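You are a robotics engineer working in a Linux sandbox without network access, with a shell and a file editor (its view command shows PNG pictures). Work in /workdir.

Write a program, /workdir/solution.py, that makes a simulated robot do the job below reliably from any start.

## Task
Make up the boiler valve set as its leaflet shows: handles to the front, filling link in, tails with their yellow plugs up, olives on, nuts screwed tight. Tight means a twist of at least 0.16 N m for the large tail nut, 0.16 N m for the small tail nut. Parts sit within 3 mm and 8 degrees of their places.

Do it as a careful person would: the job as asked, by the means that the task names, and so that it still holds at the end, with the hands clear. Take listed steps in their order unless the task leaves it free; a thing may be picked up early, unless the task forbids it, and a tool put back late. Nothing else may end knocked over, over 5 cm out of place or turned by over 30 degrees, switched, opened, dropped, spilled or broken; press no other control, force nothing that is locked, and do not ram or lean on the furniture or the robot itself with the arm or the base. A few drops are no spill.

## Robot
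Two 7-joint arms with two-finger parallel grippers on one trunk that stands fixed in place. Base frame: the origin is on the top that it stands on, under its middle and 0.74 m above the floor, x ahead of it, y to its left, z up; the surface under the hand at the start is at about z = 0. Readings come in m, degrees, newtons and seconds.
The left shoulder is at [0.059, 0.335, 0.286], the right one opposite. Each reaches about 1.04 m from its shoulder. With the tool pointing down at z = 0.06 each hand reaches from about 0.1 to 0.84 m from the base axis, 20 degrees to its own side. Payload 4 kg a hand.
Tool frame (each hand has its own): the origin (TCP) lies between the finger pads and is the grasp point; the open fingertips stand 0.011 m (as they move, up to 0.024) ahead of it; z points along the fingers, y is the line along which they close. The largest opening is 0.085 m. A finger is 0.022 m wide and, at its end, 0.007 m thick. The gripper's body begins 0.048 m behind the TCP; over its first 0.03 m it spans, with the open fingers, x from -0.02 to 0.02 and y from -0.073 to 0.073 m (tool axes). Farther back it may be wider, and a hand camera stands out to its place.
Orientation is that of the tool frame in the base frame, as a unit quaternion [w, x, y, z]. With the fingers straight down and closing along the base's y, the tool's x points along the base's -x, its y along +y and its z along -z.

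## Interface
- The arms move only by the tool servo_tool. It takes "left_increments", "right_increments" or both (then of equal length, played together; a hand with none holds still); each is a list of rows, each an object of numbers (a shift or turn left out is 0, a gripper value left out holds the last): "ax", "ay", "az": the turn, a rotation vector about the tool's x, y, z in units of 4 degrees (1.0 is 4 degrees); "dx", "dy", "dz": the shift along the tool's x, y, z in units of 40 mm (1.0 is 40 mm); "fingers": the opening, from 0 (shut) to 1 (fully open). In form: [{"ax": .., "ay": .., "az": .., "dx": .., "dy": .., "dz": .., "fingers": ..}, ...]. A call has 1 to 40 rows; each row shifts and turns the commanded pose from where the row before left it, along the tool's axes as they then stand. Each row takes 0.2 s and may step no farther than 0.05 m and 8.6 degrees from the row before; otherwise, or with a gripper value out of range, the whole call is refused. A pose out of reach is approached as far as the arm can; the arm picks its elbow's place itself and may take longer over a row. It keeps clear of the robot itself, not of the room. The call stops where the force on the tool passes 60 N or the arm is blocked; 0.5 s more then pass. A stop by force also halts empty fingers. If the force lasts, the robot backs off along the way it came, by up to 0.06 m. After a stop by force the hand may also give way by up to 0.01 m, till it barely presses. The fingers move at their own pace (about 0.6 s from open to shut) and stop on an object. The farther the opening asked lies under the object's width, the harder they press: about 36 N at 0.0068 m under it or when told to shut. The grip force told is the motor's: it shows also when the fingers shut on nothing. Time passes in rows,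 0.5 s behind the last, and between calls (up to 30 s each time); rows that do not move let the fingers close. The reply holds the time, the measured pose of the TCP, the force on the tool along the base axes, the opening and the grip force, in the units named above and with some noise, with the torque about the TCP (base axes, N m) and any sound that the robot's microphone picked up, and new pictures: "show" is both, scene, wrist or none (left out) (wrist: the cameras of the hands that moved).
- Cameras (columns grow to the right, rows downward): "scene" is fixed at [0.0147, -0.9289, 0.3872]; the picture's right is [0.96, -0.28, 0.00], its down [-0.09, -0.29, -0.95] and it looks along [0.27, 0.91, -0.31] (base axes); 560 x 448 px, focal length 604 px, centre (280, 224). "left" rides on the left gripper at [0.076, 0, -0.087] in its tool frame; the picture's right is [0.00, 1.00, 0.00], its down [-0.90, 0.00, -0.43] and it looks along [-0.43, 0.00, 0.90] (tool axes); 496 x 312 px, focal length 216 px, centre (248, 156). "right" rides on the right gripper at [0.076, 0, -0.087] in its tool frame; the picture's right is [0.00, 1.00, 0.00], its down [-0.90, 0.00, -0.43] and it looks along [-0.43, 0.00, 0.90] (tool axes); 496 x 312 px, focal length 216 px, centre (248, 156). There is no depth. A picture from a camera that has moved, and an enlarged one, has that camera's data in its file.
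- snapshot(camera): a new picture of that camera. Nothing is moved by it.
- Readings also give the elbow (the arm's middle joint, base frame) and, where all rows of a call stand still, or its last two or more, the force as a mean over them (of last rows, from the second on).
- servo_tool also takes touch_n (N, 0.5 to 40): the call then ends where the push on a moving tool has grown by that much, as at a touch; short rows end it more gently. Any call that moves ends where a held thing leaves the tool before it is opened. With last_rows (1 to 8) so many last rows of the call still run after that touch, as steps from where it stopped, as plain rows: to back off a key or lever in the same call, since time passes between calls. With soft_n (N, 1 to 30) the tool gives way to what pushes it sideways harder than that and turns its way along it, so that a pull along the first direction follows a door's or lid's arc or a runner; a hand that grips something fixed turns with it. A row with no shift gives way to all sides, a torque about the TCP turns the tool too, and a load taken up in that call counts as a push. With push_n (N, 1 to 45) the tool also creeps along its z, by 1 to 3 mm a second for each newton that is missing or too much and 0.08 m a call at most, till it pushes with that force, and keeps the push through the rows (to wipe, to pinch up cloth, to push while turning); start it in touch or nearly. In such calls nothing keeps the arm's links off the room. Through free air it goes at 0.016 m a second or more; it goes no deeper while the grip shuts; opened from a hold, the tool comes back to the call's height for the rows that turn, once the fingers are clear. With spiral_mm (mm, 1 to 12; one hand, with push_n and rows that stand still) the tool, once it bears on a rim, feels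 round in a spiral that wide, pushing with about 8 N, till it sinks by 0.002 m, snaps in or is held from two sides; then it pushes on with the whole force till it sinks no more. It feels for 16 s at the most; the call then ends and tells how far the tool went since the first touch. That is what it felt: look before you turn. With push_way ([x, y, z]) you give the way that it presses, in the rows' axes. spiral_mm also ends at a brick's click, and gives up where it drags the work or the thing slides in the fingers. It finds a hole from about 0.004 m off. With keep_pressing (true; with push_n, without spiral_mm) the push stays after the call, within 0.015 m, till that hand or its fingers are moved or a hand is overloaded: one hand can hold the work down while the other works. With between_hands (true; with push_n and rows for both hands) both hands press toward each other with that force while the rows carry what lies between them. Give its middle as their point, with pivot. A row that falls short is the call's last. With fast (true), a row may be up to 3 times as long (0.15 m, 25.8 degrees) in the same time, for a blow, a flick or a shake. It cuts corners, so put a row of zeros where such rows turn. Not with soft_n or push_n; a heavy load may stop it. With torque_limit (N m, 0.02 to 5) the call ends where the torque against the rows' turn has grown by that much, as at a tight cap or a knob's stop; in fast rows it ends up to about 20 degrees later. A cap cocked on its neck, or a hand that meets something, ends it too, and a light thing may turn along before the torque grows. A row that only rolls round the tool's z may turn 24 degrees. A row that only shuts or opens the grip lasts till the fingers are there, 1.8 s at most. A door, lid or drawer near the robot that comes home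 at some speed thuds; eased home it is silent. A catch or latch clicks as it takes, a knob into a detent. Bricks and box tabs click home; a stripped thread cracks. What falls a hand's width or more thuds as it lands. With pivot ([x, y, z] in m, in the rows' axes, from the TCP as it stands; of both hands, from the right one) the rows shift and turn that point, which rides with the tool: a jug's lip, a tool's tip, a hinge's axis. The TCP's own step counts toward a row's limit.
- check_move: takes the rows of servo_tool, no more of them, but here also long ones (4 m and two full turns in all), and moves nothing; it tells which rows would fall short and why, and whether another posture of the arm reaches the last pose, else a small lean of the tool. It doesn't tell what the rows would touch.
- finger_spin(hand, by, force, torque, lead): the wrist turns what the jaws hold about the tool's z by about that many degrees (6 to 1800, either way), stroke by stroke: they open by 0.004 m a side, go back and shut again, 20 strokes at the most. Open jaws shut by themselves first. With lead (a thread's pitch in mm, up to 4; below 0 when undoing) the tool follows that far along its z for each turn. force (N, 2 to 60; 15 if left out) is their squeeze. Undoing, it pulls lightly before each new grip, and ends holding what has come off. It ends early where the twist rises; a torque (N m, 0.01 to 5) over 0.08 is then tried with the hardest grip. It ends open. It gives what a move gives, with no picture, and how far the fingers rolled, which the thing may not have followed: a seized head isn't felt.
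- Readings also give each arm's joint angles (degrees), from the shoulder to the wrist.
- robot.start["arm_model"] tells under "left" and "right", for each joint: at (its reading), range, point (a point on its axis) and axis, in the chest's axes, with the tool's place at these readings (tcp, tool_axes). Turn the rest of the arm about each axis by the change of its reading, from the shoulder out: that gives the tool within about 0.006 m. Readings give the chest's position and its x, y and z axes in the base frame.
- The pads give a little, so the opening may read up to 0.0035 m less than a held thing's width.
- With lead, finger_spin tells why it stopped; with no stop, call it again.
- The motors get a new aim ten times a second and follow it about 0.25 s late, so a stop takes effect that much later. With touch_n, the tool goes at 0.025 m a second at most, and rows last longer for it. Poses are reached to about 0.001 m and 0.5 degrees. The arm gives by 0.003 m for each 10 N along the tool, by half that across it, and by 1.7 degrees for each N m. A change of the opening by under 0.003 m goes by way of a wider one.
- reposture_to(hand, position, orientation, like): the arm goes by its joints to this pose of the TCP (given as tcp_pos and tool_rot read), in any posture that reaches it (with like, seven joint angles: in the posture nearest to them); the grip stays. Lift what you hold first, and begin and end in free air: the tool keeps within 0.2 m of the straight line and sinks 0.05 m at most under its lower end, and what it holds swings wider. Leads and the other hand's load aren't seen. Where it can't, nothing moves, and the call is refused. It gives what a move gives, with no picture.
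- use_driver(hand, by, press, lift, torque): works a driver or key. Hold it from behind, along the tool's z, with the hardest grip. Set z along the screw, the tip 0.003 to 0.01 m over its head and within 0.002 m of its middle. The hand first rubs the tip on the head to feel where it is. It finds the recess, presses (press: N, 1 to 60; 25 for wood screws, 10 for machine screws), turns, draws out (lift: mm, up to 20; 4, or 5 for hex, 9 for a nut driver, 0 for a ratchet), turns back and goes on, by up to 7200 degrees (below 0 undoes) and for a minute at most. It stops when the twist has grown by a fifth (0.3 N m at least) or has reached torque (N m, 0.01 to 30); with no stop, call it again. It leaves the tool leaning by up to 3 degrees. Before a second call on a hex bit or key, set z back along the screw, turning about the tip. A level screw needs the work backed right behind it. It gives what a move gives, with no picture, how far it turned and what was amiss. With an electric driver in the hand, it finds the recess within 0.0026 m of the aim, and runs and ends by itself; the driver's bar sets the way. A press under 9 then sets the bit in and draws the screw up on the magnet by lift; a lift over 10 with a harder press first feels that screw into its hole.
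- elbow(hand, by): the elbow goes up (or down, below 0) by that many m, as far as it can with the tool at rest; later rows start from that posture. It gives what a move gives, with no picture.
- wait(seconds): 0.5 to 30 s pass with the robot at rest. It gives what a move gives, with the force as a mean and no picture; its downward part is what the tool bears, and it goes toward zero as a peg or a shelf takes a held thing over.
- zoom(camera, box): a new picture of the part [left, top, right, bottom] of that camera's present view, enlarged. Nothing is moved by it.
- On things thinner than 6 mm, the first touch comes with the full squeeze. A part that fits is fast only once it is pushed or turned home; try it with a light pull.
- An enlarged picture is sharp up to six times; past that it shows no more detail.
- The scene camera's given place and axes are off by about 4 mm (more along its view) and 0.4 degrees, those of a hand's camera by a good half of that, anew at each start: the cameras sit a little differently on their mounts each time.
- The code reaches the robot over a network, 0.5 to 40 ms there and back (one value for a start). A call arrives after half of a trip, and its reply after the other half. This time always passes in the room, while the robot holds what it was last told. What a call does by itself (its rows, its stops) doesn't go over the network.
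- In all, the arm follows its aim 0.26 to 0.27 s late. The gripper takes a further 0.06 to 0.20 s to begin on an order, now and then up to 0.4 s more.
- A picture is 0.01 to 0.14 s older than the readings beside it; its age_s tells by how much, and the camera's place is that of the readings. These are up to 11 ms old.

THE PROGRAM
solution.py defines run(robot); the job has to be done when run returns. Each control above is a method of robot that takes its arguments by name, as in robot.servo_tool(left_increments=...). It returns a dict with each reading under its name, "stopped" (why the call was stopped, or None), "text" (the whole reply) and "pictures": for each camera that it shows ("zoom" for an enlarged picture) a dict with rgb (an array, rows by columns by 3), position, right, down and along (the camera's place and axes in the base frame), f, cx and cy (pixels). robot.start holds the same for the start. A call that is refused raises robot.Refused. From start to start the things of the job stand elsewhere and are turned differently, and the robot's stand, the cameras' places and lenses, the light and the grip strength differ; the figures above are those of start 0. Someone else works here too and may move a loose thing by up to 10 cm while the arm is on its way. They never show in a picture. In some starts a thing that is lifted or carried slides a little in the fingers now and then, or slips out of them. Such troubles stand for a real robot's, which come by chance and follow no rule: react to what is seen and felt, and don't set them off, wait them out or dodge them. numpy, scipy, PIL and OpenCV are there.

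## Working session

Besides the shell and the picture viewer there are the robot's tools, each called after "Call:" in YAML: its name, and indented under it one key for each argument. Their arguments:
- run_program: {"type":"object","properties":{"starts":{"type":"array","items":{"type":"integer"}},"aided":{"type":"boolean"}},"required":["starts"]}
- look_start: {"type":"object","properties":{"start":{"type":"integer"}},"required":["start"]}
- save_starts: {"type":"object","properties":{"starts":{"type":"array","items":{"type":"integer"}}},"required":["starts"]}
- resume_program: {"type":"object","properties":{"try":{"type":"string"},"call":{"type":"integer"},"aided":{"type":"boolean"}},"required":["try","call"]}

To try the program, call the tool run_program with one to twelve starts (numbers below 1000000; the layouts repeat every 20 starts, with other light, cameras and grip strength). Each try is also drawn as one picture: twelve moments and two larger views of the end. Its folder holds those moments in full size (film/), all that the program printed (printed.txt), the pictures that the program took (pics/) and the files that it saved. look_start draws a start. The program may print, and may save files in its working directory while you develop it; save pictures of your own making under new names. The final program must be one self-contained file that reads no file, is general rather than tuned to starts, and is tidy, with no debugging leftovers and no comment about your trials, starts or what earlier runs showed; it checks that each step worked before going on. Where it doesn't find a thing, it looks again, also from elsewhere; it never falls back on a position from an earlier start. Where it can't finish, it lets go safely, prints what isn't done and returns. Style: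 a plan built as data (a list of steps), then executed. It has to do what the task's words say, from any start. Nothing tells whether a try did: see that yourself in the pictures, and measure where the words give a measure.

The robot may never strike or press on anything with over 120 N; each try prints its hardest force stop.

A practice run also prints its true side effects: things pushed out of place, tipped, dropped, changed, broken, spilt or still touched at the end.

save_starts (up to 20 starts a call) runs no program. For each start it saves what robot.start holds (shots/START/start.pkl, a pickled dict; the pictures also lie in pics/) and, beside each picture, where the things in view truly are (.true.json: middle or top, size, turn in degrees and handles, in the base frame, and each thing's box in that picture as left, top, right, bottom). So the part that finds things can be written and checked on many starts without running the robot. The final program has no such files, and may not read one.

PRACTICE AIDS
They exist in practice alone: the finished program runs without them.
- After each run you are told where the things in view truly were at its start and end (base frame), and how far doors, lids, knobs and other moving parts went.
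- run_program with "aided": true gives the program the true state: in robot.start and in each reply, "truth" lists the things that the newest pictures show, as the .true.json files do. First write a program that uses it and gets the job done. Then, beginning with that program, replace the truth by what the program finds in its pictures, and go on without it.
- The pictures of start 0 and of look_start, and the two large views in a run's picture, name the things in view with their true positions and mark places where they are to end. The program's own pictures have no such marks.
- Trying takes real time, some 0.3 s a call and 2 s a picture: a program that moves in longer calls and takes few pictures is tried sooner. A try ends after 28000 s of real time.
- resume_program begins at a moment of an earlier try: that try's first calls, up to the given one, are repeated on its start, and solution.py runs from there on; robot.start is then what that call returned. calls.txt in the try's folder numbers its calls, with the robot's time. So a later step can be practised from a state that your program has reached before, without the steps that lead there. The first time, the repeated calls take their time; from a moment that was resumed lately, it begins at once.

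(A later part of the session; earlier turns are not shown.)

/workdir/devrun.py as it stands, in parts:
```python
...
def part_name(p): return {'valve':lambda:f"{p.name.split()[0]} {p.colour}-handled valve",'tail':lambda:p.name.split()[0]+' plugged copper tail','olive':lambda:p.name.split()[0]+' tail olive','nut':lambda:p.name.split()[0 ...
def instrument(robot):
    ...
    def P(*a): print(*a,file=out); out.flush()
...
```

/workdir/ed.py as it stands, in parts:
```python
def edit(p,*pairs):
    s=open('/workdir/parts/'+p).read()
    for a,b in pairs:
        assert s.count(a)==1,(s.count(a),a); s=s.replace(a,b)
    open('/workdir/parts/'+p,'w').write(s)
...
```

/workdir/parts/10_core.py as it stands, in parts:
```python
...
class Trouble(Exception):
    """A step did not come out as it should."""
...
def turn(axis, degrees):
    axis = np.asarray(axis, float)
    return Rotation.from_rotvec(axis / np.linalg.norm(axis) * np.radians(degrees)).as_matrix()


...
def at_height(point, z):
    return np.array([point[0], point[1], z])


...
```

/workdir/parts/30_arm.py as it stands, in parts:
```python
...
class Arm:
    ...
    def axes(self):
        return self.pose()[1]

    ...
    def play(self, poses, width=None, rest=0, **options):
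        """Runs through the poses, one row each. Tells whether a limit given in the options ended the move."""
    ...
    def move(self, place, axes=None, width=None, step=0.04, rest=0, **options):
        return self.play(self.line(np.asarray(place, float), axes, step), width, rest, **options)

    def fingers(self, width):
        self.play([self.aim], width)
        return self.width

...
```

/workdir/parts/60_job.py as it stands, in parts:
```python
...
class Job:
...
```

```bash
cd /workdir; cat -n parts/60_job.py | sed -n 1,330p
```

```text
     1	
     2	
     3	# ---------------------------------------------------------------- the job
     4	
     5	@dataclass(frozen=True)
     6	class Step:
     7	    part: Part
     8	    station: int
     9	
    10	    def __str__(self):
    11	        return f"{self.part.name} at place {self.station + 1}"
    12	
    13	
    14	VALVES = (valve("large", "red"), valve("small", "red"), valve("small", "blue"), valve("large", "blue"))
    15	SIZES = ("large", "small", "small", "large")
    16	PLAN = ([Step(part, station) for station, part in enumerate(VALVES)] + [Step(LINK, 2)]
    17	        + [Step(make(size), station) for make in (tail, olive, nut) for station, size in enumerate(SIZES)])
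    18	
    19	ATTEMPTS = 7
    20	PALM = 0.0481
    21	RUN_DOWN, NUT_TIGHT_TOP = 1380, 0.1132
    22	TORQUES = (0.25, 0.25, 0.22, 0.22, 0.2, 0.2)
    23	LOOK_POINT = np.array([0.03, 0.0, 0.062])
    24	LOOKOUTS = ((0.34, 0.24), (0.26, 0.33), (0.34, 0.42))
    25	CALIBRATION_POSES = ((180, 0.13, -0.02), (90, 0.17, -0.01), (0, 0.13, -0.02), (0, 0.2, 0.04), (-80, 0.17, -0.01))
    26	NUDGES = np.array([(0, 0, 0), (-1.5, 0, 0), (1.5, 0, 0), (0, 1.2, 0), (0, -1.2, 0), (-3, 0, 0), (3, 0, 0)]) * MM
    27	
    28	
    29	@dataclass
    30	class Hold:
    31	    """A held part with its top and axes in the tool's frame."""
    32	    part: Part
    33	    place: np.ndarray
    34	    axes: np.ndarray
    35	
    36	
    37	def grip_for(part, tips, axes, floor):
    38	    """The TCP's place that brings the fingertips here, or as near as the floor under them allows."""
    39	    lowest = floor + FINGER_WIDTH / 2 * abs(axes[2, 0]) + MM
    40	    return at_height(tips, max(tips[2], lowest)) - axes[:, 2] * fingertip(part.width)
    41	
    42	
    43	def fits_fingers(part, opening):
    44	    """Whether fingers at this opening can be holding the part; a nut may be held across its corners."""
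    45	    return -3.5 * MM < opening - part.width < (0.17 * part.width if part.family == "nut" else 2.5 * MM)
    46	
    47	
    48	class Job:
    49	    def __init__(self, robot):
    50	        shared = {"reply": robot.start}
    51	        self.left, self.right = Arm(robot, "left", shared), Arm(robot, "right", shared)
    52	        self.jig = None
    53	        self.tops = [(JIG_TOP, circle(radius - 0.3 * MM)) for radius in HOLE_RADII]
    54	        self.hold = None
    55	        self.surveys, self.benches = {}, {}
    56	        self.taken, self.duds = [], []
    57	        self.falls = {step.part.family: [] for step in PLAN}
    58	
    59	    def debug(self, *what):
    60	        pass
    61	
    62	    # getting about
    63	
    64	    def park(self, arm):
    65	        place = np.array([0.40, 0.55 * arm.way, 0.32])
    66	        if apart(arm.tcp, place) > 0.01:
    67	            arm.cross(place, down(0), FULL_OPENING / 2)
    68	
    69	    def take_turn(self, arm):
    70	        self.park(self.left if arm is self.right else self.right)
    71	
    72	    def picture_from(self, arm, x, y):
    73	        arm.cross(arm.lookout(x, y), down(0, 15), None if self.hold else FULL_OPENING)
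    74	        return arm.picture()
    75	
    76	    def find_jig(self, arm):
    77	        for x, y in ((0.3, 0.0), (0.36, 0.1), (0.36, -0.1), (0.24, 0.0)):
    78	            jig = spot_jig(self.picture_from(arm, x, y), self.tops)
    79	            if jig is not None:
    80	                self.jig = jig
    81	                return
    82	        raise Trouble("the jig is not to be seen")
    83	
    84	    def get_ready(self, arm):
    85	        """Finds the jig, and how this hand's camera sits, from views of the jig's holes."""
    86	        self.take_turn(arm)
    87	        for left in reversed(range(3)):
    88	            try:
    89	                if self.jig is None:
    90	                    self.find_jig(arm)
    91	                views = []
    92	                for yaw, height, offset in CALIBRATION_POSES:
    93	                    yaw *= -arm.way
    94	                    go = arm.move if views else arm.cross
    95	                    go(at_height(self.jig.middle + heading(yaw) * offset, height), down(yaw), FULL_OPENING)
    96	                    views.append(arm.picture())
    97	                arm.mount, self.jig = calibrate(views, self.jig)
    98	                return
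    99	            except Trouble:
   100	                self.jig = None
   101	                if not left:
   102	                    raise
   103	
   104	    def bench(self, arm):
   105	        """A bare patch of table behind the board on this arm's side."""
   106	        if arm not in self.benches:
   107	            wish = np.array([0.54, self.jig.middle[1] + 0.37 * arm.way, 0.0])
   108	            self.benches[arm] = clear_spot(self.picture_from(arm, *wish[:2]), wish)
   109	        return self.benches[arm]
   110	
   111	    # finding
   112	
   113	    def find(self, arm, part):
   114	        """Place and yaw of an upright part of this kind, from a close look. A fallen one is first stood up."""
   115	        for _ in range(5):
   116	            for seen in self.likely(arm, part):
   117	                if sum(np.linalg.norm(seen.top - dud) < 0.008 for dud in self.duds) > 1:
   118	                    continue
   119	                if self.is_awkward(part, seen):
   120	                    if self.rescue(arm, part, seen):
   121	                        break
   122	                elif found := self.look_closely(arm, part, seen):
   123	                    return found
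   124	            else:
   125	                raise Missing(f"the {part.name} is not to be seen")
   126	        raise Trouble(f"the {part.name} does not stand up")
   127	
   128	    def is_awkward(self, part, seen):
   129	        """Whether the part lies askew, or so near the jig or the robot that it cannot be taken as usual."""
   130	        cramped = seen.top[0] < 0.16 or min(apart(seen.top, self.jig.hole(station)) for station in range(4)) < 0.06
   131	        return part.family != "link" and (seen.tilt > 4 or cramped and seen.score > 0.6)
   132	
   133	    def look_closely(self, arm, part, seen):
   134	        facing = seen.yaw + 90 if part.family == "link" else 0
   135	        if not any(arm.reaches(seen.top, facing, pitch) for pitch in (-30, 0, 30)):
   136	            return None
   137	        axes = down(facing, arm.reach_pitch(seen.top, facing))
   138	        arm.cross(seen.top - axes @ LOOK_POINT, axes, part.width + 0.02)
   139	        view = arm.close_up(seen.top, 0.045 if part.family in ("valve", "link") else 0.03)
   140	        found = recognise(view, part, seen.top, seen.yaw, 0.008)
   141	        self.debug("confirm", arm, part, None, (seen.top * 1000, found))
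   142	        return found
   143	
   144	    def likely(self, arm, part):
   145	        """Sightings of such a part: where one fell, on its board, there once more, and then ever farther afield."""
   146	        def around(points):
   147	            return (seen for point in points for seen in self.strays(arm, part, point))
   148	
   149	        way = 1 if part.family in ("valve", "link") else -1
   150	        afield = [np.array([x, self.jig.middle[1] + y * way, 0]) for y in (0.3, 0.08, 0.5, -0.14) for x in (0.32, 0.5, 0.14)]
   151	        return chain(around(self.falls[part.family][:3]), self.surveyed(arm, part, way), self.surveyed(arm, part, way),
   152	                     around(afield))
   153	
   154	    def surveyed(self, arm, part, way):
   155	        """Where such a part may stand on the board on this side. Pictures in which none was found are not kept."""
   156	        if way not in self.surveys:
   157	            self.surveys[way] = [self.picture_from(arm, x, y * way) for x, y in LOOKOUTS]
   158	            self.taken = []
   159	        for seen in candidates(part, self.surveys[way], np.array([0.33, 0.33 * way, part.waiting]), (0.22, 0.3)):
   160	            if not self.is_awkward(part, replace(seen, score=1)) and all(apart(seen.top, gone) > 0.008 for gone in self.taken):
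   161	                yield seen
   162	        del self.surveys[way]
   163	
   164	    def note_fall(self, part, point):
   165	        self.falls[part.family] = [point] + [fall for fall in self.falls[part.family] if apart(fall, point) > 0.05]
   166	        self.surveys = {}
   167	
   168	    def is_loose(self, point):
   169	        """Whether a thing here would not be one of those already fitted."""
   170	        return point[2] < 0.04 or all(apart(point, self.jig.hole(station)) > 0.045
   171	                                      for station, (height, _) in enumerate(self.tops) if height > JIG_TOP)
   172	
   173	    def inspect(self, arm, point, radius):
   174	        """Enlarged pictures of the point from three sides."""
   175	        views = []
   176	        for dx, dy in ((-0.03, 0.14), (-0.18, 0.0), (-0.03, -0.14)):
   177	            place = arm.lookout(point[0] + dx, point[1] + dy)
   178	            arm.cross(place, down(0, 15 if point[0] > place[0] else 0), FULL_OPENING)
   179	            views.append(arm.close_up(point, radius))
   180	        return views
   181	
   182	    def strays(self, arm, part, point):
   183	        """Parts of this kind near the point in whatever pose, fallen ones first."""
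   184	        views = self.inspect(arm, at_height(point, 0.03), 0.125)
   185	        heights = [part.waiting, *(support + part.length for support in SUPPORTS)]
   186	        if part.family == "link":
   187	            found = distinct([seen for z in heights for seen in candidates(part, views, at_height(point, z), 0.15)], part, 0.25)
   188	        elif part.tall:
   189	            found = sorted(tall_sightings(part, views, self.is_loose), key=lambda seen: seen.tilt < 20)
   190	        else:
   191	            found = small_sightings(part, views, point, self.is_loose)
   192	        self.debug("strays", arm, part, None, (point * 1000, [(s.top * 1000, round(s.tilt), round(s.score, 2)) for s in found]))
   193	        for seen in found:
   194	            if part.family != "link":
   195	                middle = seen.top - seen.axes[:, 2] * part.length / 2
   196	                views = self.inspect(arm, middle, 0.02 + part.length / 2)
   197	                seen = examine(part, views, seen) if part.tall else identify(part, views, middle)
   198	                self.debug("examined", arm, part, None, seen and (seen.top * 1000, round(seen.tilt), round(seen.score, 2)))
   199	            if seen and seen.tilt < 4:
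   200	                height = min(heights, key=lambda z: abs(z - seen.top[2]))
   201	                seen.top[2] = height if abs(height - seen.top[2]) < 0.004 else seen.top[2]
   202	            if seen:
   203	                yield seen
   204	
   205	    # handling
   206	
   207	    def close_on(self, arm, part, top, grip, axes):
   208	        """Comes in on the part, feeling its way, and shuts the fingers."""
   209	        self.duds.append(top)
   210	        if arm.move(grip + UP * MM, step=0.005, touch_n=6) and np.linalg.norm(arm.tcp - grip) > 0.006:
   211	            raise Trouble(f"something is in the way of the {part.name}")
   212	        arm.settle(grip, axes, 0.6 * MM)
   213	        if not fits_fingers(part, arm.fingers(0)):
   214	            raise Trouble(f"the fingers did not close on the {part.name}")
   215	        self.duds.pop()
   216	
   217	    def ease_up(self, arm, part, top):
   218	        """Lifts the part off its board. An olive sits tight on its peg and is worked loose."""
   219	        if part.family == "olive":
   220	            start, axes = arm.aim
   221	            twists = [turn(UP, 4 * (-1) ** k) for k in range(1, 9)] + [np.eye(3)]
   222	            arm.play((top + twist @ (start - top) + UP * 0.4 * MM * k, twist @ axes) for k, twist in enumerate(twists, 1))
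   223	        arm.move(arm.aim[0] + UP * 0.014, step=0.005, touch_n=6 if part.family == "valve" else 3.5)
   224	        self.check_hold(arm)
   225	
   226	    def is_held(self, arm):
   227	        return fits_fingers(self.hold.part, arm.width)
   228	
   229	    def check_hold(self, arm):
   230	        if not self.is_held(arm):
   231	            raise Trouble(f"the {self.hold.part.name} slipped out of the fingers")
   232	
   233	    def pick(self, arm, part, place, yaw):
   234	        outward = arm.outward(place)
   235	        facing = {"valve": outward + np.clip(wrap(yaw - outward), -165, 165), "link": yaw + 90,
   236	                  "nut": outward + wrap(yaw - outward, 60)}.get(part.family, 0)
   237	        axes = down(facing, arm.reach_pitch(place, facing))
   238	        floor = SUPPORTS[-1] if abs(place[2] - part.waiting) < MM else place[2] - part.length
   239	        grip = grip_for(part, place + (axes[:, 2] - UP) * part.cover / 2, axes, floor)
   240	        above = grip + UP * (part.cover + 0.006)
   241	        arm.travel(above, axes, above[2], part.width + (0.02 if part.length > 0.03 else 0.012))
   242	        self.close_on(arm, part, place, grip, axes)
   243	        tcp, axes = arm.pose()
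   244	        self.taken.append(place)
   245	        self.hold = Hold(part, axes.T @ (place - tcp) * (1, 0, 1),
   246	                         axes.T @ turn(UP, yaw if part.family in ("valve", "link") else facing))
   247	        self.debug("gripped", arm, part, self.hold)
   248	        self.ease_up(arm, part, place)
   249	        if part.family == "olive":
   250	            shift = self.measure_creep(arm, heading(facing), -3, 4)
   251	            self.debug("shift", arm, part, self.hold, shift)
   252	
   253	    def measure_creep(self, arm, way, least, most):
   254	        """Sees how far the held part has crept along this way (within limits, in mm), and notes its new place."""
   255	        tcp, axes = arm.pose()
   256	        top = tcp + axes @ self.hold.place + way * (least + most) / 2 * MM
   257	        view = arm.close_up(top, 0.045 if self.hold.part.family == "link" else 0.025)
   258	        best, score = match(view, outline_of(self.hold.part),
   259	                            lambda rows: (top + rows * MM * way, (axes @ self.hold.axes)[None]), [(most - least) / 2])
   260	        if score > 0.35:
   261	            self.hold.place = axes.T @ (top + best[0] * MM * way - tcp)
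   262	        return best[0] + (least + most) / 2, score
   263	
   264	    def room_for_hand(self, grip, axes):
   265	        """The least gap between the hand in this pose and the table, the jig or what stands in it."""
   266	        middles, radii = grip + HAND_BALLS[:, :3] @ axes.T, HAND_BALLS[:, 3]
   267	        gaps = [middles[:, 2] - radii]
   268	        for station, (height, _) in enumerate(self.tops):
   269	            aside = np.linalg.norm((middles - self.jig.hole(station))[:, :2], axis=1) - (0.015 if height > 0.15 else 0.025)
   270	            gaps.append(np.hypot(np.maximum(aside, 0), np.maximum(middles[:, 2] - height, 0)) - radii)
   271	        return np.min(gaps)
   272	
   273	    def rescue_grip(self, arm, part, seen, bench):
   274	        """The hand's pose for taking a fallen part, leaning so that it can afterwards be turned towards upright."""
   275	        axis = seen.axes[:, 2]
   276	        toward = bearing(axis)
   277	        if abs(axis[2]) > 0.95:
   278	            wishes = [(seen.yaw + turned, -24 * (axis[2] < 0)) for turned in range(0, 360, 180 if part.handle else 60)]
   279	        elif not part.tall:
   280	            wishes = [(toward, -24), (toward + 180, 24)]
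   281	        elif apart(seen.top, bench) < 0.1 and abs(wrap(toward - 90 * arm.way)) < 55 and seen.tilt > 50:
   282	            wishes = [(toward + 180, min(seen.tilt / 2, 50))]
   283	        else:
   284	            wishes = [(toward, 0), (toward + 180, 0)]
   285	        floor = max(Shape(part).lowest(seen.top, axis), 0) + 0.5 * MM
   286	        options = []
   287	        for rank, (yaw, wish) in enumerate(wishes):
   288	            turned = abs(wrap(yaw - arm.outward(seen.top)))
   289	            for pitch in range(-28, 51, 2):
   290	                if turned < 165 and arm.reaches(seen.top, yaw, pitch):
   291	                    axes = down(yaw, pitch)
   292	                    beyond = 0.007 if part.tall else 0.004
   293	                    depth = {"valve": 0.022, "tail": 0.036}.get(part.family, 0) + beyond * axis @ axes[:, 2]
   294	                    depth = depth - FINGER_WIDTH / 2 * abs(axis @ axes[:, 0]) if part.tall else 0.55 * part.length
   295	                    grip = grip_for(part, seen.top - axis * depth + axes[:, 2] * beyond, axes, floor)
   296	                    cramped = 5 * max(0, 4 - self.room_for_hand(grip, axes) / MM)
   297	                    backward = 40 * rank * (len(wishes) == 2 and not part.tall)
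   298	                    options.append((cramped + abs(pitch - wish) + backward + turned / 20, grip, axes))
   299	        return min(options, key=lambda option: option[0])[1:] if options else None
   300	
   301	    def rescue(self, arm, part, seen):
   302	        """Takes a fallen part to the bench and turns it upright there, or nearer to that. False if it is out of reach."""
   303	        pose = self.rescue_grip(arm, part, seen, self.bench(arm))
   304	        if pose is None:
   305	            return False
   306	        grip, axes = pose
   307	        arm.cross(at_height(grip, CROSSING), axes, 1.16 * part.width + 0.01)
   308	        arm.move(at_height(grip - axes[:, 2] * 0.04, CROSSING))
   309	        arm.move(grip - axes[:, 2] * 0.04, step=0.01, touch_n=6)
   310	        self.close_on(arm, part, seen.top, grip, axes)
   311	        tcp, axes = arm.pose()
   312	        self.hold = Hold(part, axes.T @ (seen.top - tcp) * (1, 0, 1), axes.T @ seen.axes)
   313	        self.debug("rescue", arm, part, self.hold)
   314	        self.ease_up(arm, part, seen.top)
   315	        self.set_down(arm)
   316	        return True
   317	
   318	    def set_down(self, arm):
   319	        """Puts the held part on the bench as nearly upright as the hand can lean; a long one stands or else lies flat."""
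   320	        part, axis = self.hold.part, self.hold.axes[:, 2]
   321	        pitch = np.degrees(np.arctan2(axis[0], -axis[2]))
   322	        outward = 90 * arm.way * np.sign(pitch)
   323	        if not part.tall:
   324	            axes = down(-45 * arm.way * (pitch > 10), np.clip(pitch, -28, 55))
   325	        elif abs(pitch) < 58:
   326	            axes = down(-outward * (abs(pitch) > 10), pitch)
   327	        else:
   328	            axes = down(outward, pitch - 90 * np.sign(pitch))
   329	        arm.move(at_height(arm.aim[0], max(arm.aim[0][2], CROSSING)), step=0.02)
   330	        bench, upright = self.bench(arm), abs(axes[2] @ axis)
```

```bash
cd /workdir; cat -n parts/60_job.py | sed -n 330,560p; cat devrun.py drop.py lg.sh dbg.sh ed.py build.py
```

```text
   330	        bench, upright = self.bench(arm), abs(axes[2] @ axis)
   331	        middle = at_height(bench, upright * part.length / 2 + np.sqrt(max(0, 1 - upright ** 2)) * part.width / 2)
   332	        rest = middle - axes @ (self.hold.place - axis * part.length / 2)
   333	        arm.travel(rest + UP * (0.05 if part.handle and upright < 0.9 else 0.025), axes, CROSSING)
   334	        self.check_hold(arm)
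   335	        arm.move(rest - UP * 0.008, step=0.003, touch_n=3)
   336	        self.debug("set down", arm, part, self.hold, (round(pitch), (arm.tcp - rest) * 1000))
   337	        self.hold = None
   338	        self.note_fall(part, bench)
   339	        arm.play([], arm.width + 0.004, rest=3)
   340	        arm.fingers(part.width + 0.02)
   341	        arm.move(arm.aim[0] - axes[:, 2] * 0.05, step=0.015)
   342	        arm.move(at_height(arm.aim[0], 0.22), step=0.025)
   343	
   344	    def let_go(self, arm, part):
   345	        """After trouble: sets a part that is still held down on the bench, and takes the hand up."""
   346	        arm.aim, self.surveys = arm.pose(), {}
   347	        arm.play([], rest=3)
   348	        if self.hold and self.is_held(arm):
   349	            if not arm.move(arm.aim[0] + UP * max(0.0, 0.225 - arm.aim[0][2]), step=0.005, touch_n=15):
   350	                self.set_down(arm)
   351	        if self.hold:
   352	            self.hold = None
   353	            self.note_fall(part, arm.tcp)
   354	        if arm.tcp[2] < 0.215:
   355	            arm.fingers(1.16 * part.width + 0.008)
   356	            arm.move(at_height(arm.aim[0], 0.22), step=0.02)
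   357	
   358	    # fitting
   359	
   360	    def target(self, step):
   361	        """The middle of the opening or the top that takes this step's part, and its outline."""
   362	        if step.part.family == "link":
   363	            middle = (self.jig.hole(2) + self.jig.hole(3)) / 2 + heading(self.jig.yaw) * PORT_BEHIND
   364	            return at_height(middle, PORT_TOP), joined(rings(*PORT_RIM).moved((0, y, 0)) for y in (-0.033, 0.033))
   365	        height, outline = self.tops[step.station]
   366	        return at_height(self.jig.hole(step.station), height), outline
   367	
   368	    def pose_over(self, point, gap, yaw):
   369	        """The hand's pose that holds the part upright with its foot this far above the point."""
   370	        axes = turn(UP, yaw) @ self.hold.axes.T
   371	        return point + UP * (self.hold.part.length + gap) - axes @ self.hold.place, axes
   372	
   373	    def sight_target(self, arm, step):
   374	        """Brings the part near its place and looks at that closely. Gives the place and the yaw for the part."""
   375	        part = step.part
   376	        clear = 0.14 if part.band else max(0.115, *(height for height, _ in self.tops)) + 0.012
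   377	        for again in (False, True):
   378	            if again:
   379	                self.find_jig(arm)
   380	            point, outline = self.target(step)
   381	            yaw = self.jig.yaw + 90 * (part.family == "nut")
   382	            aside = -heading(self.jig.yaw + 90 * (part.family == "nut")) * 0.04
   383	            place, axes = self.pose_over(at_height(point + aside, clear), 0, yaw)
   384	            arm.move(at_height(arm.aim[0], max(place[2], arm.aim[0][2])), step=0.02)
   385	            arm.move(place, axes)
   386	            self.check_hold(arm)
   387	            view = arm.close_up(point, 0.05 if part.family == "link" else 0.025)
   388	            point, seen_yaw, score = match_level(view, outline, point, 0.006, self.jig.yaw, 4 * (part.family == "link"))
   389	            self.debug("target", arm, part, self.hold, (point * 1000, seen_yaw, score))
   390	            if score > 0.4:
   391	                yaw = seen_yaw if part.family == "link" else yaw
   392	                arm.move(*self.pose_over(at_height(point, clear), 0, yaw))
   393	                return point, yaw
   394	        raise Trouble(f"the place for the {part.name} is not to be seen")
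   395	
   396	    def fit(self, arm, step):
   397	        """Lowers the held part into its place; where it meets the rim, tries again a little to one side."""
   398	        part = step.part
   399	        point, yaw = self.sight_target(arm, step)
   400	        depth = point[2] + part.length - part.fitted
   401	        for nudge in NUDGES:
   402	            self.check_hold(arm)
   403	            slide = self.measure_creep(arm, -UP, -4, min(part.cover / MM, 28))
   404	            arm.move(*self.pose_over(point, 0.014, yaw), step=0.01)
   405	            hover, axes = self.pose_over(point + turn(UP, yaw) @ nudge, 0.005, yaw)
   406	            arm.move(hover + UP * MM, step=0.004)
   407	            arm.settle(hover, axes, 0.4 * MM)
   408	            self.debug("hover", arm, part, self.hold, slide)
   409	            for force in (5, 8, 12):
   410	                arm.move(at_height(arm.aim[0], hover[2] - depth - 0.008), step=0.003, touch_n=force)
   411	                self.check_hold(arm)
   412	                sunk = hover[2] - 0.005 - arm.tcp[2]
   413	                self.debug("down", arm, part, None, (depth - sunk) * 1000)
   414	                if sunk < 0.004 or depth - sunk < (0.009 if part.family in ("olive", "nut") else 0.002):
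   415	                    break
   416	            if depth - sunk < min(0.012, 0.6 * depth):
   417	                self.hold = None
   418	                arm.fingers(part.width + 0.008)
   419	                return point, yaw
   420	            arm.move(at_height(arm.aim[0], hover[2] + 0.006), step=0.005, touch_n=15)
   421	        raise Trouble(f"the {part.name} does not go home")
   422	
   423	    def is_seated(self, arm, step, point):
   424	        """Whether a look from above shows the valve, link or tail standing home over this point."""
   425	        part = step.part
   426	        top = at_height(point, part.fitted)
   427	        axes = down(self.jig.yaw + 90 * (part.family == "link"))
   428	        place = top - axes @ LOOK_POINT
   429	        arm.move(at_height(arm.aim[0], max(arm.aim[0][2], place[2])), step=0.02)
   430	        arm.travel(place, axes, arm.aim[0][2], part.width + 0.02)
   431	        found = recognise(arm.close_up(top, 0.045), part, top, self.jig.yaw, 0.008)
   432	        self.debug("seated", arm, part, None, found and ((found[0] - top) * 1000, found[1] - self.jig.yaw))
   433	        return bool(found) and apart(found[0], top) < (0.005 if part.family == "tail" else 0.002) and (
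   434	            abs(wrap(found[1] - self.jig.yaw)) < 7)
   435	
   436	    def is_on_tail(self, arm, step):
   437	        """Whether the fingers feel the olive or the nut round the foot of the tail."""
   438	        part = step.part
   439	        point, outline = self.target(step)
   440	        axes = down(self.jig.yaw, -20 * (part.family == "olive"))
   441	        arm.cross(point + UP * 0.055, down(self.jig.yaw), part.width + 0.01)
   442	        point, _, score = match_level(arm.close_up(point, 0.025), outline, point, 0.006)
   443	        if score < 0.4:
   444	            self.find_jig(arm)
   445	            raise Trouble(f"the place for the {part.name} is not to be seen")
   446	        grip = at_height(point, 0.1085 if part.family == "olive" else 0.111) - axes[:, 2] * fingertip(part.width)
   447	        arm.move(at_height(grip, arm.aim[0][2]), axes)
   448	        arm.move(grip, step=0.005, touch_n=5)
   449	        width = arm.fingers(0)
   450	        felt = width > part.width - (0.0015 if part.family == "olive" else 0.003)
   451	        if felt and part.family == "nut":
   452	            arm.play(arm.rolling(self.jig.yaw - 35, 5), rest=1, torque_limit=TORQUES[0])
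   453	        self.debug("felt", arm, part, None, (width, felt))
   454	        arm.fingers(part.width + 0.008)
   455	        arm.move(at_height(arm.aim[0], 0.205), step=0.02)
   456	        return (point, arm.yaw) if felt else None
   457	
   458	    def tighten(self, arm, part, top, yaw):
   459	        """Screws the nut down stroke by stroke, with the tail between the fingers, and then slowly up to the torque."""
   460	        opening, turned, met, torques = part.width + 0.006, 0.0, False, list(TORQUES)
   461	        while torques:
   462	            slow = met or turned > RUN_DOWN - 30
   463	            start = self.jig.yaw + 100 if slow else arm.outward(top) + 120
   464	            start += wrap(yaw - start, 60)
   465	            high = top - UP * (PALM - 0.028)
   466	            arm.play(arm.line(high, down(yaw), step=0.015), opening)
   467	            arm.play(arm.rolling(start) + arm.line(top - UP * (PALM - 0.005), start=(high, down(start)), step=0.012))
   468	            arm.settle(top - UP * (PALM - 0.002), down(start), 0.6 * MM)
   469	            arm.move(at_height(arm.aim[0], arm.aim[0][2] + top[2] - PALM - 1.5 * MM * slow - arm.tcp[2]))
   470	            arm.fingers(0)
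   471	            end = start - (100 if slow else min(240, RUN_DOWN - turned))
   472	            stop = arm.play(arm.rolling(end, 3 if slow else 20), rest=1, torque_limit=torques.pop(0) if slow else TORQUES[0])
   473	            met, on_nut, yaw = "torque" in (stop or ""), arm.width > part.width - 0.003, arm.yaw
   474	            turned += start - yaw
   475	            self.debug("stroke", arm, part, None, (round(turned), (stop or "")[:70]))
   476	            arm.fingers(opening)
   477	            if slow and met and on_nut:
   478	                break
   479	        else:
   480	            raise Trouble(f"the {part.name} does not come tight")
   481	        arm.move(at_height(top, 0.205), step=0.02)
   482	        point = at_height(top, NUT_TIGHT_TOP)
   483	        place, _, score = match_level(arm.close_up(point, 0.025), outline_of(part), point, 0.005)
   484	        self.debug("tight", arm, part, None, ((place - point) * 1000, score))
   485	        if score > 0.3 and apart(place, point) > 2 * MM:
   486	            raise Trouble(f"the {part.name} binds before it is down")
   487	
   488	    # the steps
   489	
   490	    def attempt(self, arm, step, again):
   491	        part = step.part
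   492	        on_tail = part.family in ("olive", "nut")
   493	        self.take_turn(arm)
   494	        placed = None
   495	        if again:
   496	            placed = self.is_on_tail(arm, step) if on_tail else self.is_seated(arm, step, self.target(step)[0])
   497	        if not placed:
   498	            self.pick(arm, part, *self.find(arm, part))
   499	            placed = self.fit(arm, step)
   500	            if not on_tail and not self.is_seated(arm, step, placed[0]):
   501	                self.note_fall(part, placed[0])
   502	                raise Trouble(f"the {part.name} is not seated")
   503	        if part.family == "nut":
   504	            self.tighten(arm, part, *placed)
   505	        elif part.family == "olive":
   506	            arm.move(at_height(arm.aim[0], 0.205), step=0.02)
   507	        elif part.family != "link":
   508	            self.tops[step.station] = (part.fitted, outline_of(part))
   509	
   510	    def carry_out(self, step):
   511	        """Does the step, and again as long as it fails. True if it is done."""
   512	        arm = self.left if step.part.family == "valve" else self.right
   513	        at_jig, misses, self.duds = False, 0, []
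   514	        for _ in range(ATTEMPTS):
   515	            try:
   516	                self.attempt(arm, step, at_jig)
   517	                return True
   518	            except Trouble as trouble:
   519	                print(f"{step}: {trouble}")
   520	                self.debug("trouble", arm, step.part, None, trouble)
   521	                at_jig = apart(arm.tcp, self.jig.hole(step.station)) < 0.08
   522	                self.recover(arm, step.part)
   523	                misses += isinstance(trouble, Missing)
   524	                if misses == 2:
   525	                    break
   526	        return False
   527	
   528	    def recover(self, arm, part):
   529	        for _ in range(3):
   530	            try:
   531	                return self.let_go(arm, part)
   532	            except Trouble as trouble:
   533	                print(f"while letting go: {trouble}")
   534	
   535	
   536	def run(robot):
   537	    job = Job(robot)
   538	    left_to_do = list(PLAN)
   539	    try:
   540	        for arm in (job.right, job.left):
   541	            job.get_ready(arm)
   542	        while left_to_do and job.carry_out(left_to_do[0]):
   543	            left_to_do.pop(0)
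   544	    except Trouble as trouble:
   545	        print(trouble)
   546	    for arm in (job.left, job.right):
   547	        try:
   548	            job.park(arm)
   549	        except Trouble as trouble:
   550	            print(trouble)
   551	    print("Not done: " + ", ".join(map(str, left_to_do)) if left_to_do else "The valve set is made up.")
"""dev wrapper: records views, logs truth"""
from exp import *
import main, time, traceback
def part_name(p): return {'valve':lambda:f"{p.name.split()[0]} {p.colour}-handled valve",'tail':lambda:p.name.split()[0]+' plugged copper tail','olive':lambda:p.name.split()[0]+' tail olive','nut':lambda:p.name.split()[0]+' tail nut','link':lambda:'filling link'}[p.family]()
def instrument(robot):
    robot=Rec(robot); out=open('dbg.txt','w'); cnt=[0]
    def P(*a): print(*a,file=out); out.flush()
    robot.P=P
    def nearest(p,at):
        c=[t for t in robot.truth or [] if t['name']==part_name(p)]
        return min(c,key=lambda t:np.linalg.norm(np.array(t['centre'])-at)) if c else None
    def wrapv(name):
        f=getattr(main.Arm,name)
        def g(self,*a,**k):
            v=f(self,*a,**k); cnt[0]+=1; v.truth=robot.truth; v.mount=self.mount; keep(v,f'{robot.n:04d}{self.side[0]}'); return v
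        setattr(main.Arm,name,g)
    wrapv('picture'); wrapv('close_up')
    def debug(self,tag,arm,part,hold,extra=None):
        s=f'#{robot.n} t{arm.shared["reply"]["time_s"]:.0f} {part.name} {tag} w{arm.width*1000:.1f} F{arm.reading("force")} {"" if extra is None else extra}'
        if tag in('gripped','hover') and robot.truth is not None:
            arm.close_up(arm.tcp+arm.axes@np.array([0,0,0.025]),0.05)
        if hold is not None and tag in('gripped','hover','target'):
            top=arm.tcp+arm.axes@hold.place; t=nearest(part,top)
            if t:
                c=np.r_[t['centre'][:2],t['foot_top_z'][1]-0.010*(part.family=='link')]
                if part.family=='valve': c=c+heading(t['yaw']+90)*(0.0045 if 'red' in t['name'] else -0.008)
                s+=f" err{np.round((c-top)*1000,1)} yaw{t['yaw']} tilt{t['tilt']}"
        P(s)
    main.Job.debug=debug
    return robot
def run(robot):
    robot=instrument(robot); t0=time.time()
    try: main.run(robot)
    except Exception as e:
        print('EXC',robot.n,repr(e)[:300]); robot.P(traceback.format_exc())
    print('calls',robot.n,'real %.0f'%(time.time()-t0),'cpu %.0f'%time.process_time())
"""dev: drop small parts, record the poses and pictures"""
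from devrun import *
from t2 import part_of, top_of
def run(robot):
    robot=instrument(robot); rng=np.random.default_rng(int(time.time()*1000)%100000)
    main.Job.debug=lambda *a:None
    job=main.Job(robot); arm=job.right; job.get_ready(arm); res=[]
    def things(fam): return [t for t in robot.truth if t['name'].split()[-1] in fam]
    for way,fams in((1,('link',)),(-1,('olive','nut'))):
        job.picture_from(arm,0.26,job.jig.middle[1]+0.3*way)
        T=sorted(things(fams),key=lambda t:fams.index(t['name'].split()[-1]))
        for t in T:
            p=part_of(t['name']); place=top_of(t,p); yaw=t['yaw']+(0 if p.family=='nut' else 90)
            try:
                f=yaw+90 if p.family=='link' else 0
                axes=down(f,arm.reach_pitch(place,f)); arm.cross(place-axes@LOOK_POINT,axes,p.width+0.02); arm.picture()
                now=[u for u in robot.truth if u['name']==t['name'] and apart(u['centre'],t['centre'])<0.006 and u['tilt']<5]
                if not now: continue
                job.pick(arm,p,top_of(now[0],p),yaw)
                z=rng.uniform(0.12,0.22)
                arm.move(at_height(arm.aim[0],z),step=0.02)
                if rng.random()<0.6: arm.move(arm.aim[0]+np.r_[rng.normal(size=2)*0.01,0],arm.aim[1]@turn((0,1,0),-rng.uniform(10,35)*(p.family!='link')))
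                arm.play([(at_height(arm.aim[0],z+0.02),arm.aim[1])],p.width+0.005,rest=6)
            except Trouble as e: robot.P(e)
            job.hold=None; arm.fingers(p.width+0.01); arm.move(at_height(arm.aim[0],max(arm.aim[0][2],0.22)))
        mid=np.r_[np.mean([t['centre'] for t in T],axis=0)[:2],0.03]
        job.inspect(arm,mid,0.125); robot.P('WIDE',robot.n,mid.tolist())
        arm.picture(); T=things(fams); out=[]
        for t in T:
            p=part_of(t['name']); c=np.array(t['centre'])
            std={'olive':0.0285,'nut':0.026,'link':0.029}[p.family]
            out.append(f"{p.name.split()[0][0]}{p.family[0]}:{t['tilt']}/{c[2]*1000:.0f}")
            if t['tilt']<4 and abs(c[2]-std)<0.002 and rng.random()<0.7: continue
            try: job.inspect(arm,c,0.06 if p.family=='link' else 0.03)
            except Trouble as e: robot.P(e); continue
            robot.P('CLOSE',robot.n,t)
        print(' '.join(out))
#!/bin/bash
# lg.sh run from to
sed -n "${2},${3}p" runs/$1/log.txt | sed -E "s/ q\[[^]]*\]//; s/'hand': '[a-z]*', //; s/'position'.*'like': \[[^]]*\]//; s/servo_ //; s/; the commanded pose now.*got//; s/stopped in row/STOP/" | cut -c1-${4:-190}
#!/bin/bash
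sed -E 's/np.float64\(([-0-9.]{1,5})[0-9e-]*\)/\1/g; s/([0-9]\.[0-9]{3})[0-9]+/\1/g; s/array//; s/  +/ /g; s/ F\[[^]]*\]//' runs/$1/dbg.txt | cut -c1-${2:-170}
def edit(p,*pairs):
    s=open('/workdir/parts/'+p).read()
    for a,b in pairs:
        assert s.count(a)==1,(s.count(a),a); s=s.replace(a,b)
    open('/workdir/parts/'+p,'w').write(s)
def between(p,a,b,new):
    s=open('/workdir/parts/'+p).read(); i=s.index(a); j=s.index(b,i) if b else len(s)
    open('/workdir/parts/'+p,'w').write(s[:i]+new+s[j:])
import glob
src=''.join(open(f).read() for f in sorted(glob.glob('/workdir/parts/*.py')))
open('/workdir/main.py','w').write(src)
```

```bash
cd /workdir; cat exp.py rec.py | head -90; cat hist.py; head -c 1500 runs/029_start21/printed.txt; ls runs/029_start21; ./dbg.sh 029_start21 | tail -32
```

```text
import sys; sys.path.insert(0,'/workdir')
from main import *
from rec import *
import json
np.set_printoptions(precision=2,suppress=True,linewidth=170)
def swing(a,p,y0,y1,pitch=0):
    n=max(1,int(np.ceil(abs(y1-y0)/90))); p0=a.aim[0]; poses=[]; s=a.aim
    for i in range(1,n+1):
        poses+=a.line(p0+(p-p0)*i/n,down(y0+(y1-y0)*i/n,pitch*i/n),start=s); s=poses[-1]
    a.play(poses,rest=1)
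def setup(robot):
    robot=Rec(robot); sh={'reply':robot.start}; L=Arm(robot,'left',sh); R=Arm(robot,'right',sh)
    m,jig=pickle.load(open('/workdir/cal0.pkl','rb')); L.mount=m['l']; R.mount=m['r']
    return robot,L,R,jig
def over(a,p,R,z=0.2,**k):
    a.move(at_height(a.aim[0],max(z,a.aim[0][2]))); a.move(at_height(p,z),R,**k)
def say(a,tag,ref=None):
    p,R=a.pose(); print(tag,(p-(0 if ref is None else ref))*1000,'F',a.reading('force'),'T',a.reading('ft_torque'),'w',a.width*1000,a.shared['reply']['stopped'] or '')
def side(robot,P,half,name):
    p=robot.start['pictures'].get('scene') or pickle.load(open('/workdir/shots/0/start.pkl','rb'))['pictures']['scene']
    d=P-p['position']; u=p['cx']+p['f']*(d@p['right'])/(d@p['along']); v=p['cy']+p['f']*(d@p['down'])/(d@p['along'])
    r=robot.zoom(camera='scene',box=[int(u-half),int(v-half*0.8),int(u+half),int(v+half*0.8)]); Image.fromarray(r['pictures']['zoom']['rgb']).save(name+'.png')
def draw(v,o,place,axes=np.eye(3),scale=2,im=None,col=(0,255,0)):
    im=cv2.resize(np.clip(v.rgb,0,255).astype(np.uint8),None,fx=scale,fy=scale,interpolation=cv2.INTER_CUBIC) if im is None else im
    for u in v.project(place+o.points@axes.T)*scale: cv2.circle(im,(int(u[0]),int(u[1])),1,col,-1)
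    return im
def profile(v,c,lo=0.003,hi=0.019):
    E=edge_field(v.rgb,1.0); rs=np.arange(lo,hi,0.00005); s=np.array([agreement(v,E,c+circle(r).points,circle(r).ways).mean() for r in rs])
    return ' '.join('%.2f:%.2f'%(rs[i]*1000,s[i]) for i in range(1,len(s)-1) if s[i]>s[i-1] and s[i]>=s[i+1] and s[i]>0.3)
def lean_for(a,p,yaw,least=0.268):
    for pitch in range(0,-50,-2):
        if np.linalg.norm(p-down(yaw,pitch)[:,2]*(WRIST_BACK+0.02)-a.shoulder)>least: return pitch
def tru(robot,*names):
    for t in robot.truth:
        if any(n in t['name'] for n in names): print('   ',t['name'],t['centre'],t['yaw'],t['tilt'],t['foot_top_z'])
"""dev: recording proxy + helpers"""
import pickle, os, numpy as np, main
from PIL import Image
VERB=[1]
def fill(start):
    import re
    n=int(re.search(r'start(\d+)',os.getcwd()).group(1))%20
    base=pickle.load(open(f'/workdir/shots/{n}/start.pkl','rb')); d=dict(start)
    d['pictures']={**base['pictures'],**(start.get('pictures') or {})}; d.setdefault('arm_model',base['arm_model']); return d
class Rec:
    def __init__(s,robot):
        s._r=robot; s.start=fill(robot.start); s.Refused=robot.Refused; s.n=0; s.truth=robot.start.get('truth'); s.log=open('log.txt','w')
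    def __getattr__(s,name):
        def f(**kw):
            r=getattr(s._r,name)(**kw); s.n+=1
            if r.get('truth'): s.truth=r['truth']
            h=kw.get('hand') or ('left' if 'left_increments' in kw else 'right' if 'right_increments' in kw else None)
            o={k:v for k,v in kw.items() if 'increments' not in k}
            if h and 'time_s' in r:
                rows=kw.get(h+'_increments',[])
                s.log.write(f"#{s.n} {r['time_s']} {name[:6]} {h[0]} n{len(rows)} {o if o else ''} p{np.round(np.array(r[h+'_tcp_pos'])*1000,1).tolist()} q{r[h+'_tool_rot']} F{r[h+'_force']} T{r[h+'_ft_torque']} w{r[h+'_width']*1000:.1f} g{r[h+'_gripper_force']} J{[round(a) for a in r[h+'_joint angles']]} {r['stopped'] or ''} {({k:v for k,v in r.items() if not k.startswith(('left','right','chest','stopped in')) and k not in ('stopped','text','time_s','pictures','truth','taken')} or '')}\n")
            else: s.log.write(f"#{s.n} {name} {o}\n")
            if any(w in (r.get('text') or '') for w in('reach','short','commanded')) and not r.get('stopped'): open('text.txt','a').write(f"#{s.n} {r['text']}\n")
            s.log.flush(); s.last=r
            return r
        return f
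def keep(view,name):
    os.makedirs('v',exist_ok=True)
    d=dict(view.__dict__); d['rgb']=view.rgb.astype(np.uint8); pickle.dump(d,open(f'v/{name}.pkl','wb')); Image.fromarray(d['rgb']).save(f'v/{name}.png'); return view
def load(path):
    v=main.View.__new__(main.View); v.__dict__.update(pickle.load(open(path,'rb'))); v.rgb=v.rgb.astype(np.float32); return v
def show(ims,path,cols=4,scale=1,labels=None):
    import cv2
    ims=[np.clip(i,0,255).astype(np.uint8) for i in ims]; ims=[np.dstack([i]*3) if i.ndim==2 else i for i in ims]
    if scale!=1: ims=[cv2.resize(i,None,fx=scale,fy=scale,interpolation=cv2.INTER_AREA if scale<1 else cv2.INTER_CUBIC) for i in ims]
    h=max(i.shape[0] for i in ims); w=max(i.shape[1] for i in ims); M=np.zeros((h*((len(ims)+cols-1)//cols),w*cols,3),np.uint8)
    for k,i in enumerate(ims):
        M[k//cols*h:k//cols*h+i.shape[0],k%cols*w:k%cols*w+i.shape[1]]=i
        if labels: cv2.putText(M,str(labels[k]),(k%cols*w+2,k//cols*h+11),0,0.4,(0,255,255),1)
    Image.fromarray(M).save(path)
import sys,glob,pickle,numpy as np
run,key=sys.argv[1],sys.argv[2]; last=None
seen={}
for f in sorted(glob.glob(f'runs/{run}/v/*.pkl')):
    T=pickle.load(open(f,'rb')).get('truth') or []
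    for t in T:
        if key in t['name']:
            k=(t['name'],tuple(np.round(np.array(t['centre'])/0.004).astype(int)),round(t['tilt']/15))
            if k not in seen: seen[k]=[f[-9:-4],f[-9:-4],t]
            seen[k][1]=f[-9:-4]
for k,(a,b,t) in seen.items(): print(a,b,t['name'],t['centre'],t['yaw'],t['tilt'])
The valve set is made up.
calls 955 real 2233 cpu 34
calls.txt
dbg.txt
film
film.png
log.txt
pics
printed.txt
solution.py
v
#718 t861 small nut stroke w23.4 (719, '')
#726 t874 small nut stroke w23.7 (959, '')
#733 t888 small nut stroke w23.6 (1199, '')
#741 t900 small nut stroke w23.2 (1380, '')
#748 t914 small nut stroke w21.9 (1451, 'stopped in row 26 (right hand): the torque grew by the amount asked; t')
#752 t917 small nut tight w30.4 (([-0.41, 0.19, 0. ]), 0.475)
#757 t924 small nut confirm w43.8 (([ 288.4, -337.2, 35.5]), (array([ 0.29, -0.33, 0.04]), 27.5))
#763 t930 small nut gripped w23.6 err[0.7 0.5 0.5] yaw-93.0 tilt0
#770 t938 small nut target w23.6 (([ 335.77, -103.14, 181. ]), -0.11, 0.685) err[0. 0.9 0.1] yaw-30.0 tilt3
#781 t946 small nut hover w23.6 (0.549, 0.622) err[-0.6 0.8 0.5] yaw-30.0 tilt3
#784 t953 small nut down w23.6 -0.049
#792 t965 small nut stroke w23.5 (240, '')
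#800 t978 small nut stroke w23.4 (480, '')
#812 t994 small nut stroke w23.7 (720, '')
#824 t1010 small nut stroke w23.5 (960, '')
#835 t1025 small nut stroke w23.5 (1200, '')
#845 t1039 small nut stroke w23.5 (1380, '')
#854 t1054 small nut stroke w23.2 (1451, 'stopped in row 25 (right hand): the torque grew by the amount asked; t')
#858 t1058 small nut tight w30.0 (([-0.9 , -0.08, 0. ]), 0.502)
#863 t1066 large nut confirm w52.0 (([ 285.2, -399.6, 35.5]), (array([ 0.29, -0.4 , 0.04]), 28.5))
#872 t1075 large nut gripped w31.9 err[ 45.7 426.2 77.5] yaw97.0 tilt0
#879 t1084 large nut target w31.9 (([ 334.38, -169.44, 181. ]), -0.11, 0.662) err[ -0.9 238.1 -97.8] yaw97.0 tilt0
#887 t1089 large nut hover w31.9 (-1.53, 0.751) err[ 0.6 199.1 -90.9] yaw97.0 tilt0
#890 t1097 large nut down w31.9 0.733
#898 t1109 large nut stroke w32.0 (240, '')
#905 t1122 large nut stroke w31.9 (481, '')
#914 t1136 large nut stroke w32.0 (721, '')
#923 t1151 large nut stroke w32.2 (961, '')
#932 t1166 large nut stroke w31.8 (1202, '')
#940 t1178 large nut stroke w31.4 (1380, '')
#948 t1191 large nut stroke w30.0 (1435, 'stopped in row 20 (right hand): the torque grew by the amount asked; t')
#952 t1194 large nut tight w37.8 (([0.32, 0.09, 0. ]), 0.441)
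```

```bash
cd /workdir; python3 - <<'E'
from ed import *
edit('60_job.py',
("clear = 0.14 if part.band else","clear = 0.14 if part.tall else"),
("        del self.surveys[way]\n","        self.surveys.pop(way, None)\n"),
("        arm.move(grip - axes[:, 2] * 0.04, step=0.01, touch_n=6)\n",
 "        if arm.move(grip - axes[:, 2] * 0.04, step=0.01, touch_n=6):\n            self.duds.append(seen.top)\n            raise Trouble(f\"something is in the way of the {part.name}\")\n"))
E
python3 build.py
cat > droptest.py <<'E'
"""dev: the whole job with deliberate drops, to exercise the recovery"""
from devrun import *
import re
class Enough(Exception): pass
def run(robot):
    n=int(re.search(r'start(\d+)',os.getcwd()).group(1)); rng=np.random.default_rng(n)
    from dropplan import schedule, LIMIT
    plan=schedule(n,rng)
    robot=instrument(robot); t0=time.time()
    sight,carry,dbg=main.Job.sight_target,main.Job.carry_out,main.Job.debug
    def state(part):
        std={'olive':0.0285,'nut':0.026,'link':0.029}.get(part.family)
        return [(np.round(np.array(t['centre'])*1000).astype(int).tolist(),t['tilt']) for t in robot.truth if t['name']==part_name(part)]
    def debug(self,tag,arm,part,hold,extra=None):
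        dbg(self,tag,arm,part,hold,extra)
        if tag in('strays','rescue'): robot.P('      truth',state(part))
        if robot.n>LIMIT: raise Enough()
    def sight_target(self,arm,step):
        k=[s is step for s in main.PLAN].index(True)
        if k in plan:
            plan.remove(k); p=step.part
            z=arm.aim[0][2]+rng.uniform(0.03,0.15)
            arm.move(at_height(arm.aim[0],z),step=0.02)
            if rng.random()<0.5 and p.family!='link': arm.move(arm.aim[0]+np.r_[rng.normal(size=2)*0.006,0],arm.aim[1]@turn((0,1,0),-rng.uniform(5,25)))
            arm.play([(at_height(arm.aim[0],z+0.02),arm.aim[1])],p.width+0.005,rest=4); arm.fingers(0)
            robot.P('DROP',k,p.name,round(z,3)); self.dropped=robot.n
            raise Trouble('dropped')
        return sight(self,arm,step)
    bad=set(); notes=[]
    def carry_out(self,step):
        if step.station in bad or step.part.family=='link' and bad&{2,3}: return True
        self.dropped=None; n0=robot.n; ok=carry(self,step)
        if self.dropped or not ok: notes.append(f"{''.join(w[0] for w in step.part.name.split())}{step.station}:{'ok' if ok else 'FAIL'}@{n0}+{robot.n-n0}")
        if not ok and step.part.family in('valve','tail'): bad.add(step.station)
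        return True
    main.Job.debug=debug
    if plan:
        main.Job.sight_target=sight_target; main.Job.carry_out=carry_out
        main.Job.tighten=lambda self,arm,part,top,yaw: arm.move(at_height(top,0.205),step=0.02)
        main.print=robot.P
    try: main.run(robot)
    except Exception as e:
        print('EXC',robot.n,repr(e)[:200]); robot.P(traceback.format_exc())
    print(*notes,'calls',robot.n,'real %.0f'%(time.time()-t0),'cpu %.0f'%time.process_time())
E
cat > dropplan.py <<'E'
LIMIT=1300
def schedule(n,rng):
    if n<43: return set()
    out=set()
    k=n%3
    if k==0: out|=set(rng.choice(4,2,replace=False))|{9+rng.integers(4)}|{13+rng.integers(4)}
    if k==1: out|=set(5+rng.choice(4,2,replace=False))|{4}|{13+rng.integers(4)}
    if k==2: out|=set(9+rng.choice(4,2,replace=False))|set(13+rng.choice(4,3,replace=False))
    return {int(k) for k in out}
E
cat > solution.py <<'E'
import sys; sys.path.insert(0,'/workdir')
from droptest import run
E
python3 -c "import droptest"
```

```text
(no output)
```

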